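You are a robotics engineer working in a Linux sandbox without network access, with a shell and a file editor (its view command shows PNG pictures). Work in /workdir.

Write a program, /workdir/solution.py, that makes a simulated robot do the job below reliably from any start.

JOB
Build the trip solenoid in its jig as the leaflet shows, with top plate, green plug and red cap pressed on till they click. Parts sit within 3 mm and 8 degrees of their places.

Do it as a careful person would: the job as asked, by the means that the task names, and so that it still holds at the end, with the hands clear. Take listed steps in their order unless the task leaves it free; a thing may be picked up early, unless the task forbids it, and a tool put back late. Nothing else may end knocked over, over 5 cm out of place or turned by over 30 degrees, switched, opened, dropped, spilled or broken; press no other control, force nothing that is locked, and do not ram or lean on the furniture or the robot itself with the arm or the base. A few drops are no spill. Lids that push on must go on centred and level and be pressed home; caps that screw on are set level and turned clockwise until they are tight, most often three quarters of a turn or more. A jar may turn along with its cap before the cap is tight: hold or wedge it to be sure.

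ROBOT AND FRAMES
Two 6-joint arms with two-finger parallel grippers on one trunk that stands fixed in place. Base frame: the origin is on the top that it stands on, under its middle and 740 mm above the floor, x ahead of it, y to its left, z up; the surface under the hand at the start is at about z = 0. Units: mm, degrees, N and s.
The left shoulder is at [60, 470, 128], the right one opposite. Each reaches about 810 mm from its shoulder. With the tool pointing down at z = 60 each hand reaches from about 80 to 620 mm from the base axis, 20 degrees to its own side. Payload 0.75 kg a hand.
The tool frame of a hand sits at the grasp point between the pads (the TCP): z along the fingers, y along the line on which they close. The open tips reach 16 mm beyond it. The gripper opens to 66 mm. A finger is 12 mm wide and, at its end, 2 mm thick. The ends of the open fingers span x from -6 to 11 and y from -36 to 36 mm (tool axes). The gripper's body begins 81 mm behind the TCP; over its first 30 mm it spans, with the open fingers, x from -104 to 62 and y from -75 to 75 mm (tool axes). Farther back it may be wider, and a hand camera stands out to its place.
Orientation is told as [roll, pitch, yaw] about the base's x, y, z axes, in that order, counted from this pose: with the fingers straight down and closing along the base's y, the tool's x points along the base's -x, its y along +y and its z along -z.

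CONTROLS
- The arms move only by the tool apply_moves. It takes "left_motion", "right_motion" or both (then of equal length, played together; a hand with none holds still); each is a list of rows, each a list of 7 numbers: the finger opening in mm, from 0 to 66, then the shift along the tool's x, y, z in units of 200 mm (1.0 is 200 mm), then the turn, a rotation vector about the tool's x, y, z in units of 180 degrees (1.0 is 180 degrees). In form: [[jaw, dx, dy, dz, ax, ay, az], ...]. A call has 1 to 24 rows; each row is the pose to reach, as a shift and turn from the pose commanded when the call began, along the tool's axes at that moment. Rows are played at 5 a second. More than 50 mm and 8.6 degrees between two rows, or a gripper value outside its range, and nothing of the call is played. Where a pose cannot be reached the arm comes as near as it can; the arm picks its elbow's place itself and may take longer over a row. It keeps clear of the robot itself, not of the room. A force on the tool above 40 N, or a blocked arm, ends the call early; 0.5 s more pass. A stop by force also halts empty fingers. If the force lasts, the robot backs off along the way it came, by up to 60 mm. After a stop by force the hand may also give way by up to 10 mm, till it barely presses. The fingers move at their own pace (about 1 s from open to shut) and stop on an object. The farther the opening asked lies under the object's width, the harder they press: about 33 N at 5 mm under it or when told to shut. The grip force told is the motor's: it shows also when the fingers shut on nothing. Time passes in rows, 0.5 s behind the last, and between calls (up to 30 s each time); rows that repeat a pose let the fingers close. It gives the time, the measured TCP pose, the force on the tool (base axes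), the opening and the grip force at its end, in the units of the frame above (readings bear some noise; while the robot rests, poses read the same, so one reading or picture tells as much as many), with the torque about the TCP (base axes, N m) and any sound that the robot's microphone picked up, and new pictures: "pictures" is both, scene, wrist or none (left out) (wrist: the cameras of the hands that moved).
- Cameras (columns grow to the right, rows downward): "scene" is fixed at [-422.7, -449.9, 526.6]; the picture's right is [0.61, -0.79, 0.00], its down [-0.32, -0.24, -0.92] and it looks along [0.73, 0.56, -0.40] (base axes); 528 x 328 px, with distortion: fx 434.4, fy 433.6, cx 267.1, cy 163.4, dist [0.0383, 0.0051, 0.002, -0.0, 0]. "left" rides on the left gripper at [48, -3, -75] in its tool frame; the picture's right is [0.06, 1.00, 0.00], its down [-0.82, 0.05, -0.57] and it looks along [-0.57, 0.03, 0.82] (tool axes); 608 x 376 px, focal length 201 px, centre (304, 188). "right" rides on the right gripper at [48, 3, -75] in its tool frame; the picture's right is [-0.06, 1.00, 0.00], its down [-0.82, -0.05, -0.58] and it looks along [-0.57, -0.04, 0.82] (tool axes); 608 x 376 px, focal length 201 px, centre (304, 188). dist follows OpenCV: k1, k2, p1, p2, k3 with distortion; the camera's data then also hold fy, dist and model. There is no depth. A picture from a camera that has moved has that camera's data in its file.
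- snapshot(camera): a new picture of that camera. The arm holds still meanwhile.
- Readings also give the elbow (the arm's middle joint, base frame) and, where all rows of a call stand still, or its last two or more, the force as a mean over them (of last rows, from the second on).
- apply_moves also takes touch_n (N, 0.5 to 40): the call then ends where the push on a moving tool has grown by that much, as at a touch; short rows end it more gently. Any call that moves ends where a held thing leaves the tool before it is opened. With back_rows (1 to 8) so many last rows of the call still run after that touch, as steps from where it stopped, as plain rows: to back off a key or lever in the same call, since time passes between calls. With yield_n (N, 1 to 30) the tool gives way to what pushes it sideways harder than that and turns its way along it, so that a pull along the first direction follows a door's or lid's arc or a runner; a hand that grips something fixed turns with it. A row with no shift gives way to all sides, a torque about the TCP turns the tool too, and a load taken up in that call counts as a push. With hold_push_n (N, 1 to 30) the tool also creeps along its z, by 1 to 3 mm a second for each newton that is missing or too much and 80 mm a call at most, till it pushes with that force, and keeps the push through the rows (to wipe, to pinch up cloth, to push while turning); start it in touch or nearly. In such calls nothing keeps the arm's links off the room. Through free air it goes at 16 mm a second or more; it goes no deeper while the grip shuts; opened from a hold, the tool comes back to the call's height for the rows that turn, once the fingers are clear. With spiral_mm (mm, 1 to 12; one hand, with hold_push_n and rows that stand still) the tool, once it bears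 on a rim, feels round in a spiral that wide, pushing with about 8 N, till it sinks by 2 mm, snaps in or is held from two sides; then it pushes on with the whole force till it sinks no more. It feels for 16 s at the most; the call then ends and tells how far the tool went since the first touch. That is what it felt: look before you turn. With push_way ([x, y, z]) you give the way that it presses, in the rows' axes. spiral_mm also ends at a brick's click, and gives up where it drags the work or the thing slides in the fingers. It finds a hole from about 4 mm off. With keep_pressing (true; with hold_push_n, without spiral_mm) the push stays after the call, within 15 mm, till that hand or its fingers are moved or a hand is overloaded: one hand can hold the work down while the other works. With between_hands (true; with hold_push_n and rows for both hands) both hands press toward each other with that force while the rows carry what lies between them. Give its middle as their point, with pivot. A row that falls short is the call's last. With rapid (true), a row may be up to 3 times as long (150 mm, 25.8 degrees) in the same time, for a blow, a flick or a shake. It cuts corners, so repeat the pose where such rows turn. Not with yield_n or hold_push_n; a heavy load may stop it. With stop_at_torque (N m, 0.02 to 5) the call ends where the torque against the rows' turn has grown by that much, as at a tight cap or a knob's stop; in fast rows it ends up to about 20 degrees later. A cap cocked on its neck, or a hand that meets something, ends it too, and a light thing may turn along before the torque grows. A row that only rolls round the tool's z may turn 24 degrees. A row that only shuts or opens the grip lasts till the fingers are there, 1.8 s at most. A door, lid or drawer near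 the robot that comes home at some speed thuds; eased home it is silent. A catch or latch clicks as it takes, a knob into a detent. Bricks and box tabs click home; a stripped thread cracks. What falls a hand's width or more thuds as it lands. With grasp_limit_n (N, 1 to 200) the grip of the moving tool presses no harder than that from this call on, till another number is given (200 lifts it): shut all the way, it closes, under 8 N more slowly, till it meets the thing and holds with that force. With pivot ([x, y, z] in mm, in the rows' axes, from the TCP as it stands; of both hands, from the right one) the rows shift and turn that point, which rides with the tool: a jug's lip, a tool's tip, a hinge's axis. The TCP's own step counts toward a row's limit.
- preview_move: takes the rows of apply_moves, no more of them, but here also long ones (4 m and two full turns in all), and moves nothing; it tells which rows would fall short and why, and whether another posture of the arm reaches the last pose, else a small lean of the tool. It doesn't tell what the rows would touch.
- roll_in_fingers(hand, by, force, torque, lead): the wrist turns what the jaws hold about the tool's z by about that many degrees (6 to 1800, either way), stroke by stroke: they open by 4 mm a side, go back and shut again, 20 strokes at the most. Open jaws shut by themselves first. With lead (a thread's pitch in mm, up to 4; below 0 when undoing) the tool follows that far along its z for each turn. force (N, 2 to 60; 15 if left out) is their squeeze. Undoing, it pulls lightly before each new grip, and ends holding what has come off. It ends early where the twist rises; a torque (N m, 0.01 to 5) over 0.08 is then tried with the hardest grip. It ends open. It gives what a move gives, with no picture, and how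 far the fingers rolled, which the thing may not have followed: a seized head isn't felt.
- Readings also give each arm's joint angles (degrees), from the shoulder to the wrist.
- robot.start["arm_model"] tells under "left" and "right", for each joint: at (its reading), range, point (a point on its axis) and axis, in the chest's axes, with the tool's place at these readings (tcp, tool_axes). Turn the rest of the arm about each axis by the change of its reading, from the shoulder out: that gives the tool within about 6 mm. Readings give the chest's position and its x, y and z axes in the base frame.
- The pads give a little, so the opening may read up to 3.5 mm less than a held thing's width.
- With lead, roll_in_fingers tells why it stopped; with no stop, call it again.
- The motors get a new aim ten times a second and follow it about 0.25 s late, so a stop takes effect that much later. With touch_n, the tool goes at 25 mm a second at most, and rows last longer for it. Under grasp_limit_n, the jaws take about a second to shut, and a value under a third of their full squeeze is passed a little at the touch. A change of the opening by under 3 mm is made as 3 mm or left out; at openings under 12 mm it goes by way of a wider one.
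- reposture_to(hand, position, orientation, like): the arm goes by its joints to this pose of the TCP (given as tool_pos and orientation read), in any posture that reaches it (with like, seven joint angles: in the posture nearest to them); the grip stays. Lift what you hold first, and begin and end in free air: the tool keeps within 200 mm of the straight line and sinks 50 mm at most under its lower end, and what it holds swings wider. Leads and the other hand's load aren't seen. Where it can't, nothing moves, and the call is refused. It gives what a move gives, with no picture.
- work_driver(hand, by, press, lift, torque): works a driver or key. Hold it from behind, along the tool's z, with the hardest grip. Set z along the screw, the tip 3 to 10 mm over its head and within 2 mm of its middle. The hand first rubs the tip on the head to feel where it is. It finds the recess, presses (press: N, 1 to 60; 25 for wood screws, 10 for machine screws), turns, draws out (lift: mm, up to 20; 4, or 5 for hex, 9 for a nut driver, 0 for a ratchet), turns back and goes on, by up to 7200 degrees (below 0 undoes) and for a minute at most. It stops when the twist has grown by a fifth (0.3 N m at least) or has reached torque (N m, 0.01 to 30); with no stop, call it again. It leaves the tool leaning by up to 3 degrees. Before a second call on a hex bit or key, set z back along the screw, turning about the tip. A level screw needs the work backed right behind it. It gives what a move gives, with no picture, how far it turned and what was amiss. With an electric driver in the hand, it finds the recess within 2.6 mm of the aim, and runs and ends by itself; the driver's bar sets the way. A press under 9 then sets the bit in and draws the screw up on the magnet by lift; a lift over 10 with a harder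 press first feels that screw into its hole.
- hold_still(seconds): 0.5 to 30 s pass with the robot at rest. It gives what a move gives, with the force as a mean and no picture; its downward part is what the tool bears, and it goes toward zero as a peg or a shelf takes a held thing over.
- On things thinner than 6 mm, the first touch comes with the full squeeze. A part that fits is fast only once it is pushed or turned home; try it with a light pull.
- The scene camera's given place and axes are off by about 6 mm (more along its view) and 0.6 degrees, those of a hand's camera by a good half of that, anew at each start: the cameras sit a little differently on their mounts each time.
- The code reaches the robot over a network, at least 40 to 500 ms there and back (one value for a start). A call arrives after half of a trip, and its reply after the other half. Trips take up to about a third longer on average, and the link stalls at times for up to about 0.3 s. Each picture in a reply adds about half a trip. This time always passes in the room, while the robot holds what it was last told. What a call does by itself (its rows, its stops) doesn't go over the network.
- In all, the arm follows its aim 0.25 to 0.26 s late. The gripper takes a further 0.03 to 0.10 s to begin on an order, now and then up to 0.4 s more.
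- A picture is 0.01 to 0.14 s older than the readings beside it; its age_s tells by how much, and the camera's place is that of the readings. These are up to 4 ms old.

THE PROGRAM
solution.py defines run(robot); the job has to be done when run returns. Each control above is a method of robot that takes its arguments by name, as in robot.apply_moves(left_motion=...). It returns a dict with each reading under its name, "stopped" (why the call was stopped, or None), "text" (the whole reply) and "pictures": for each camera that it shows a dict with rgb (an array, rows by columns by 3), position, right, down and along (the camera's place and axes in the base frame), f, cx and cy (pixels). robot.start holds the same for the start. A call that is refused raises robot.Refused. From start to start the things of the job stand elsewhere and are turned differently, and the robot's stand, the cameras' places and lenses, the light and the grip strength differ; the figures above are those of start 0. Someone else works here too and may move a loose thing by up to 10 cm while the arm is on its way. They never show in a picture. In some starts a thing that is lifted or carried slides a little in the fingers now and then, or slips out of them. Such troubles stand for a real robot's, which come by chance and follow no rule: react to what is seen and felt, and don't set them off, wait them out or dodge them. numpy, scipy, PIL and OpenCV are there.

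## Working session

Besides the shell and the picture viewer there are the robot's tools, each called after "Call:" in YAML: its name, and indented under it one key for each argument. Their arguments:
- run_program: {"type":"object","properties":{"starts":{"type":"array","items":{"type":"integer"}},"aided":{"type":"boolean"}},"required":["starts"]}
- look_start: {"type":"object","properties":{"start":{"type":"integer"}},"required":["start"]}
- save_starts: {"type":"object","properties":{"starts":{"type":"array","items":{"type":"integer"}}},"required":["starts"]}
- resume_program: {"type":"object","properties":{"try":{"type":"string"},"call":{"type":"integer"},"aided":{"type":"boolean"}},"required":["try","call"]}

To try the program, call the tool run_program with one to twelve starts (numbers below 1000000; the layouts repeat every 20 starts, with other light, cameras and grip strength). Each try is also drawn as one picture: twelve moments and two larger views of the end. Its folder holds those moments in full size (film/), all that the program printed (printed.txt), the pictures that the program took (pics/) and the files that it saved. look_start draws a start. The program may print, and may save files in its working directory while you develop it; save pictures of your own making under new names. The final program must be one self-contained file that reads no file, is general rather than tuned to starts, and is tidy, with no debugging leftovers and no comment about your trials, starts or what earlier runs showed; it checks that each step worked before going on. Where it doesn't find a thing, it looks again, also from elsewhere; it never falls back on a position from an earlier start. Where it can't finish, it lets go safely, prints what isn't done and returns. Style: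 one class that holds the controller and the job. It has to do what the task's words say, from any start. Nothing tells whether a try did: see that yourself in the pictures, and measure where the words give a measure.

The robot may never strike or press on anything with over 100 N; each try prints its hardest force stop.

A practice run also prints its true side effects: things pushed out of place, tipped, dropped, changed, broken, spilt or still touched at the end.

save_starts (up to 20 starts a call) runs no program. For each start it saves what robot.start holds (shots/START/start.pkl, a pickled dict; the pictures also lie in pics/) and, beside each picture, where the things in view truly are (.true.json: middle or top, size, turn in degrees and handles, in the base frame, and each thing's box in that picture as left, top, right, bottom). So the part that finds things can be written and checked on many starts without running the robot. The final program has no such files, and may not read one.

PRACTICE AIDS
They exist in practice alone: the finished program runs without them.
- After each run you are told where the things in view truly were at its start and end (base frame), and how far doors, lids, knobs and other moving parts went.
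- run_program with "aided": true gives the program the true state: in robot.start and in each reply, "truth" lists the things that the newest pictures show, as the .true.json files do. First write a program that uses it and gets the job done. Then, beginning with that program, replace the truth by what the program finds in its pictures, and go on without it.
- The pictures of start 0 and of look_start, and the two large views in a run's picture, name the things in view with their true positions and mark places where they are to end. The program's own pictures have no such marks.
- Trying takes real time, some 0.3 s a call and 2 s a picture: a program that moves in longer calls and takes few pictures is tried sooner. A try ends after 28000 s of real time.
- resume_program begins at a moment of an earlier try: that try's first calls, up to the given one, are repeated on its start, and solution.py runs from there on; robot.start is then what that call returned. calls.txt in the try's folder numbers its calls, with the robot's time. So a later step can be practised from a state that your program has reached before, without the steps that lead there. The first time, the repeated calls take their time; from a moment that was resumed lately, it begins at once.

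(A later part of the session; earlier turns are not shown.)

View /workdir/pics/seq_a.png

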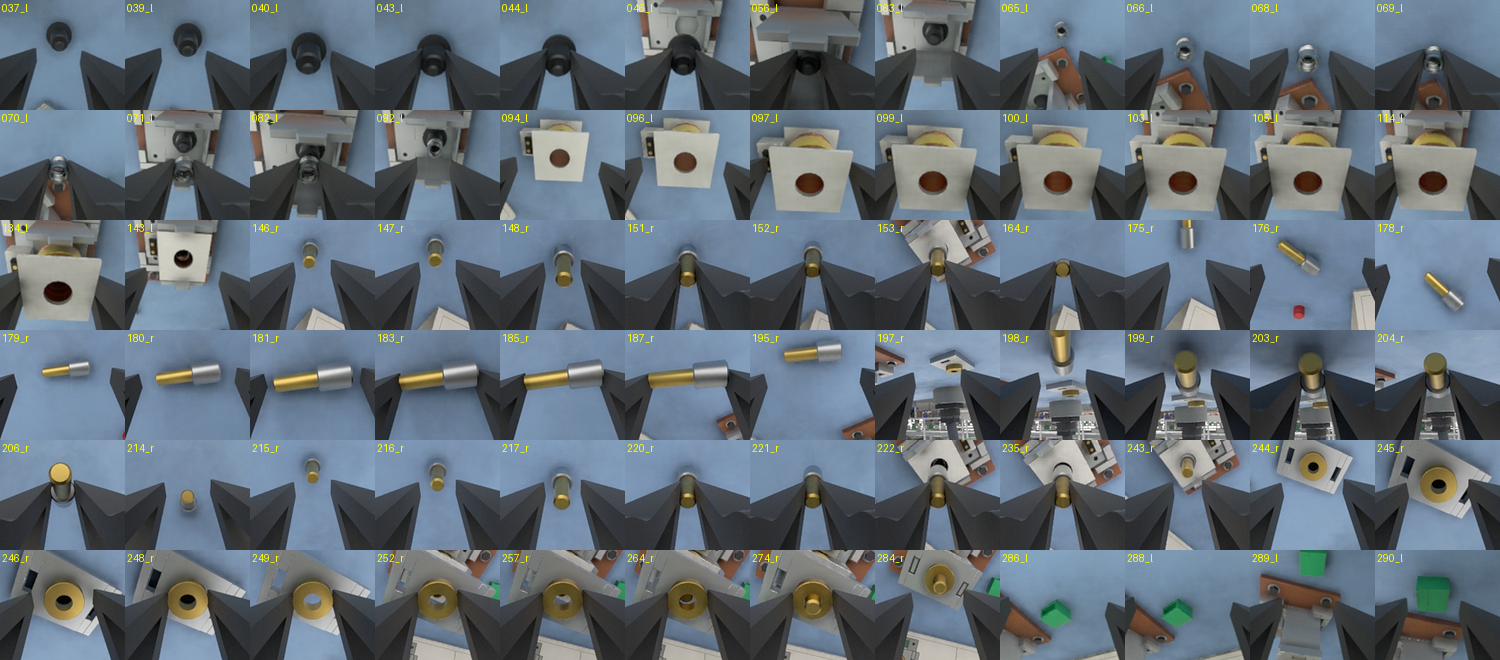

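View /workdir/pics/seq_b.png

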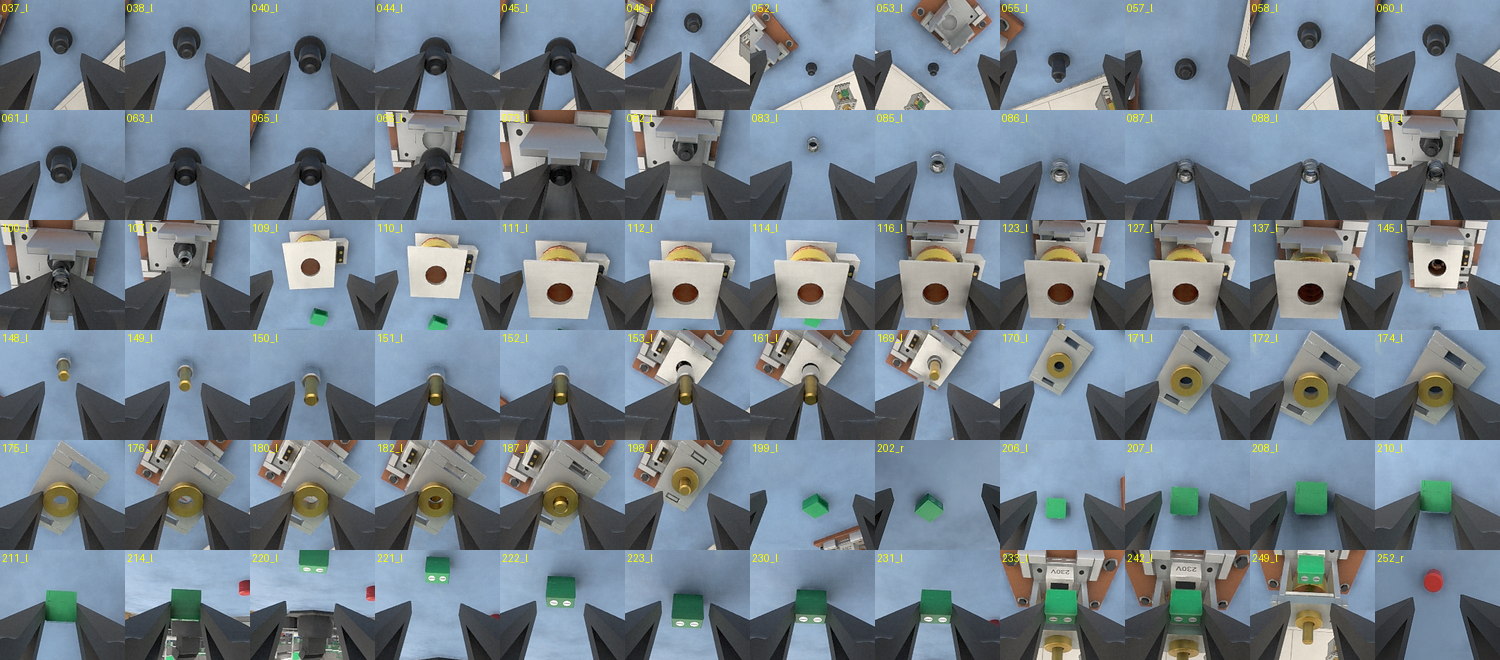

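```bash
cd /workdir; md5sum solution.py runs/046_start500/solution.py runs/047_start519/solution.py; cat runs/04[67]_*/printed.txt | cut -c1-60 | sort | uniq -c
```

```text
2c48dec052a6c1185e0141d6d39e8f8e  solution.py
2c48dec052a6c1185e0141d6d39e8f8e  runs/046_start500/solution.py
2c48dec052a6c1185e0141d6d39e8f8e  runs/047_start519/solution.py
     20 The solenoid is built.
      2 Trying again: the coil is not where it was
      1 Trying again: the left arm was stopped (stopped in row 6 (le
      1 Trying again: the left arm was stopped (stopped in row 8 (le
      1 Trying again: the plunger is not held as it seems
      2 Trying again: the spring is not where it was
```

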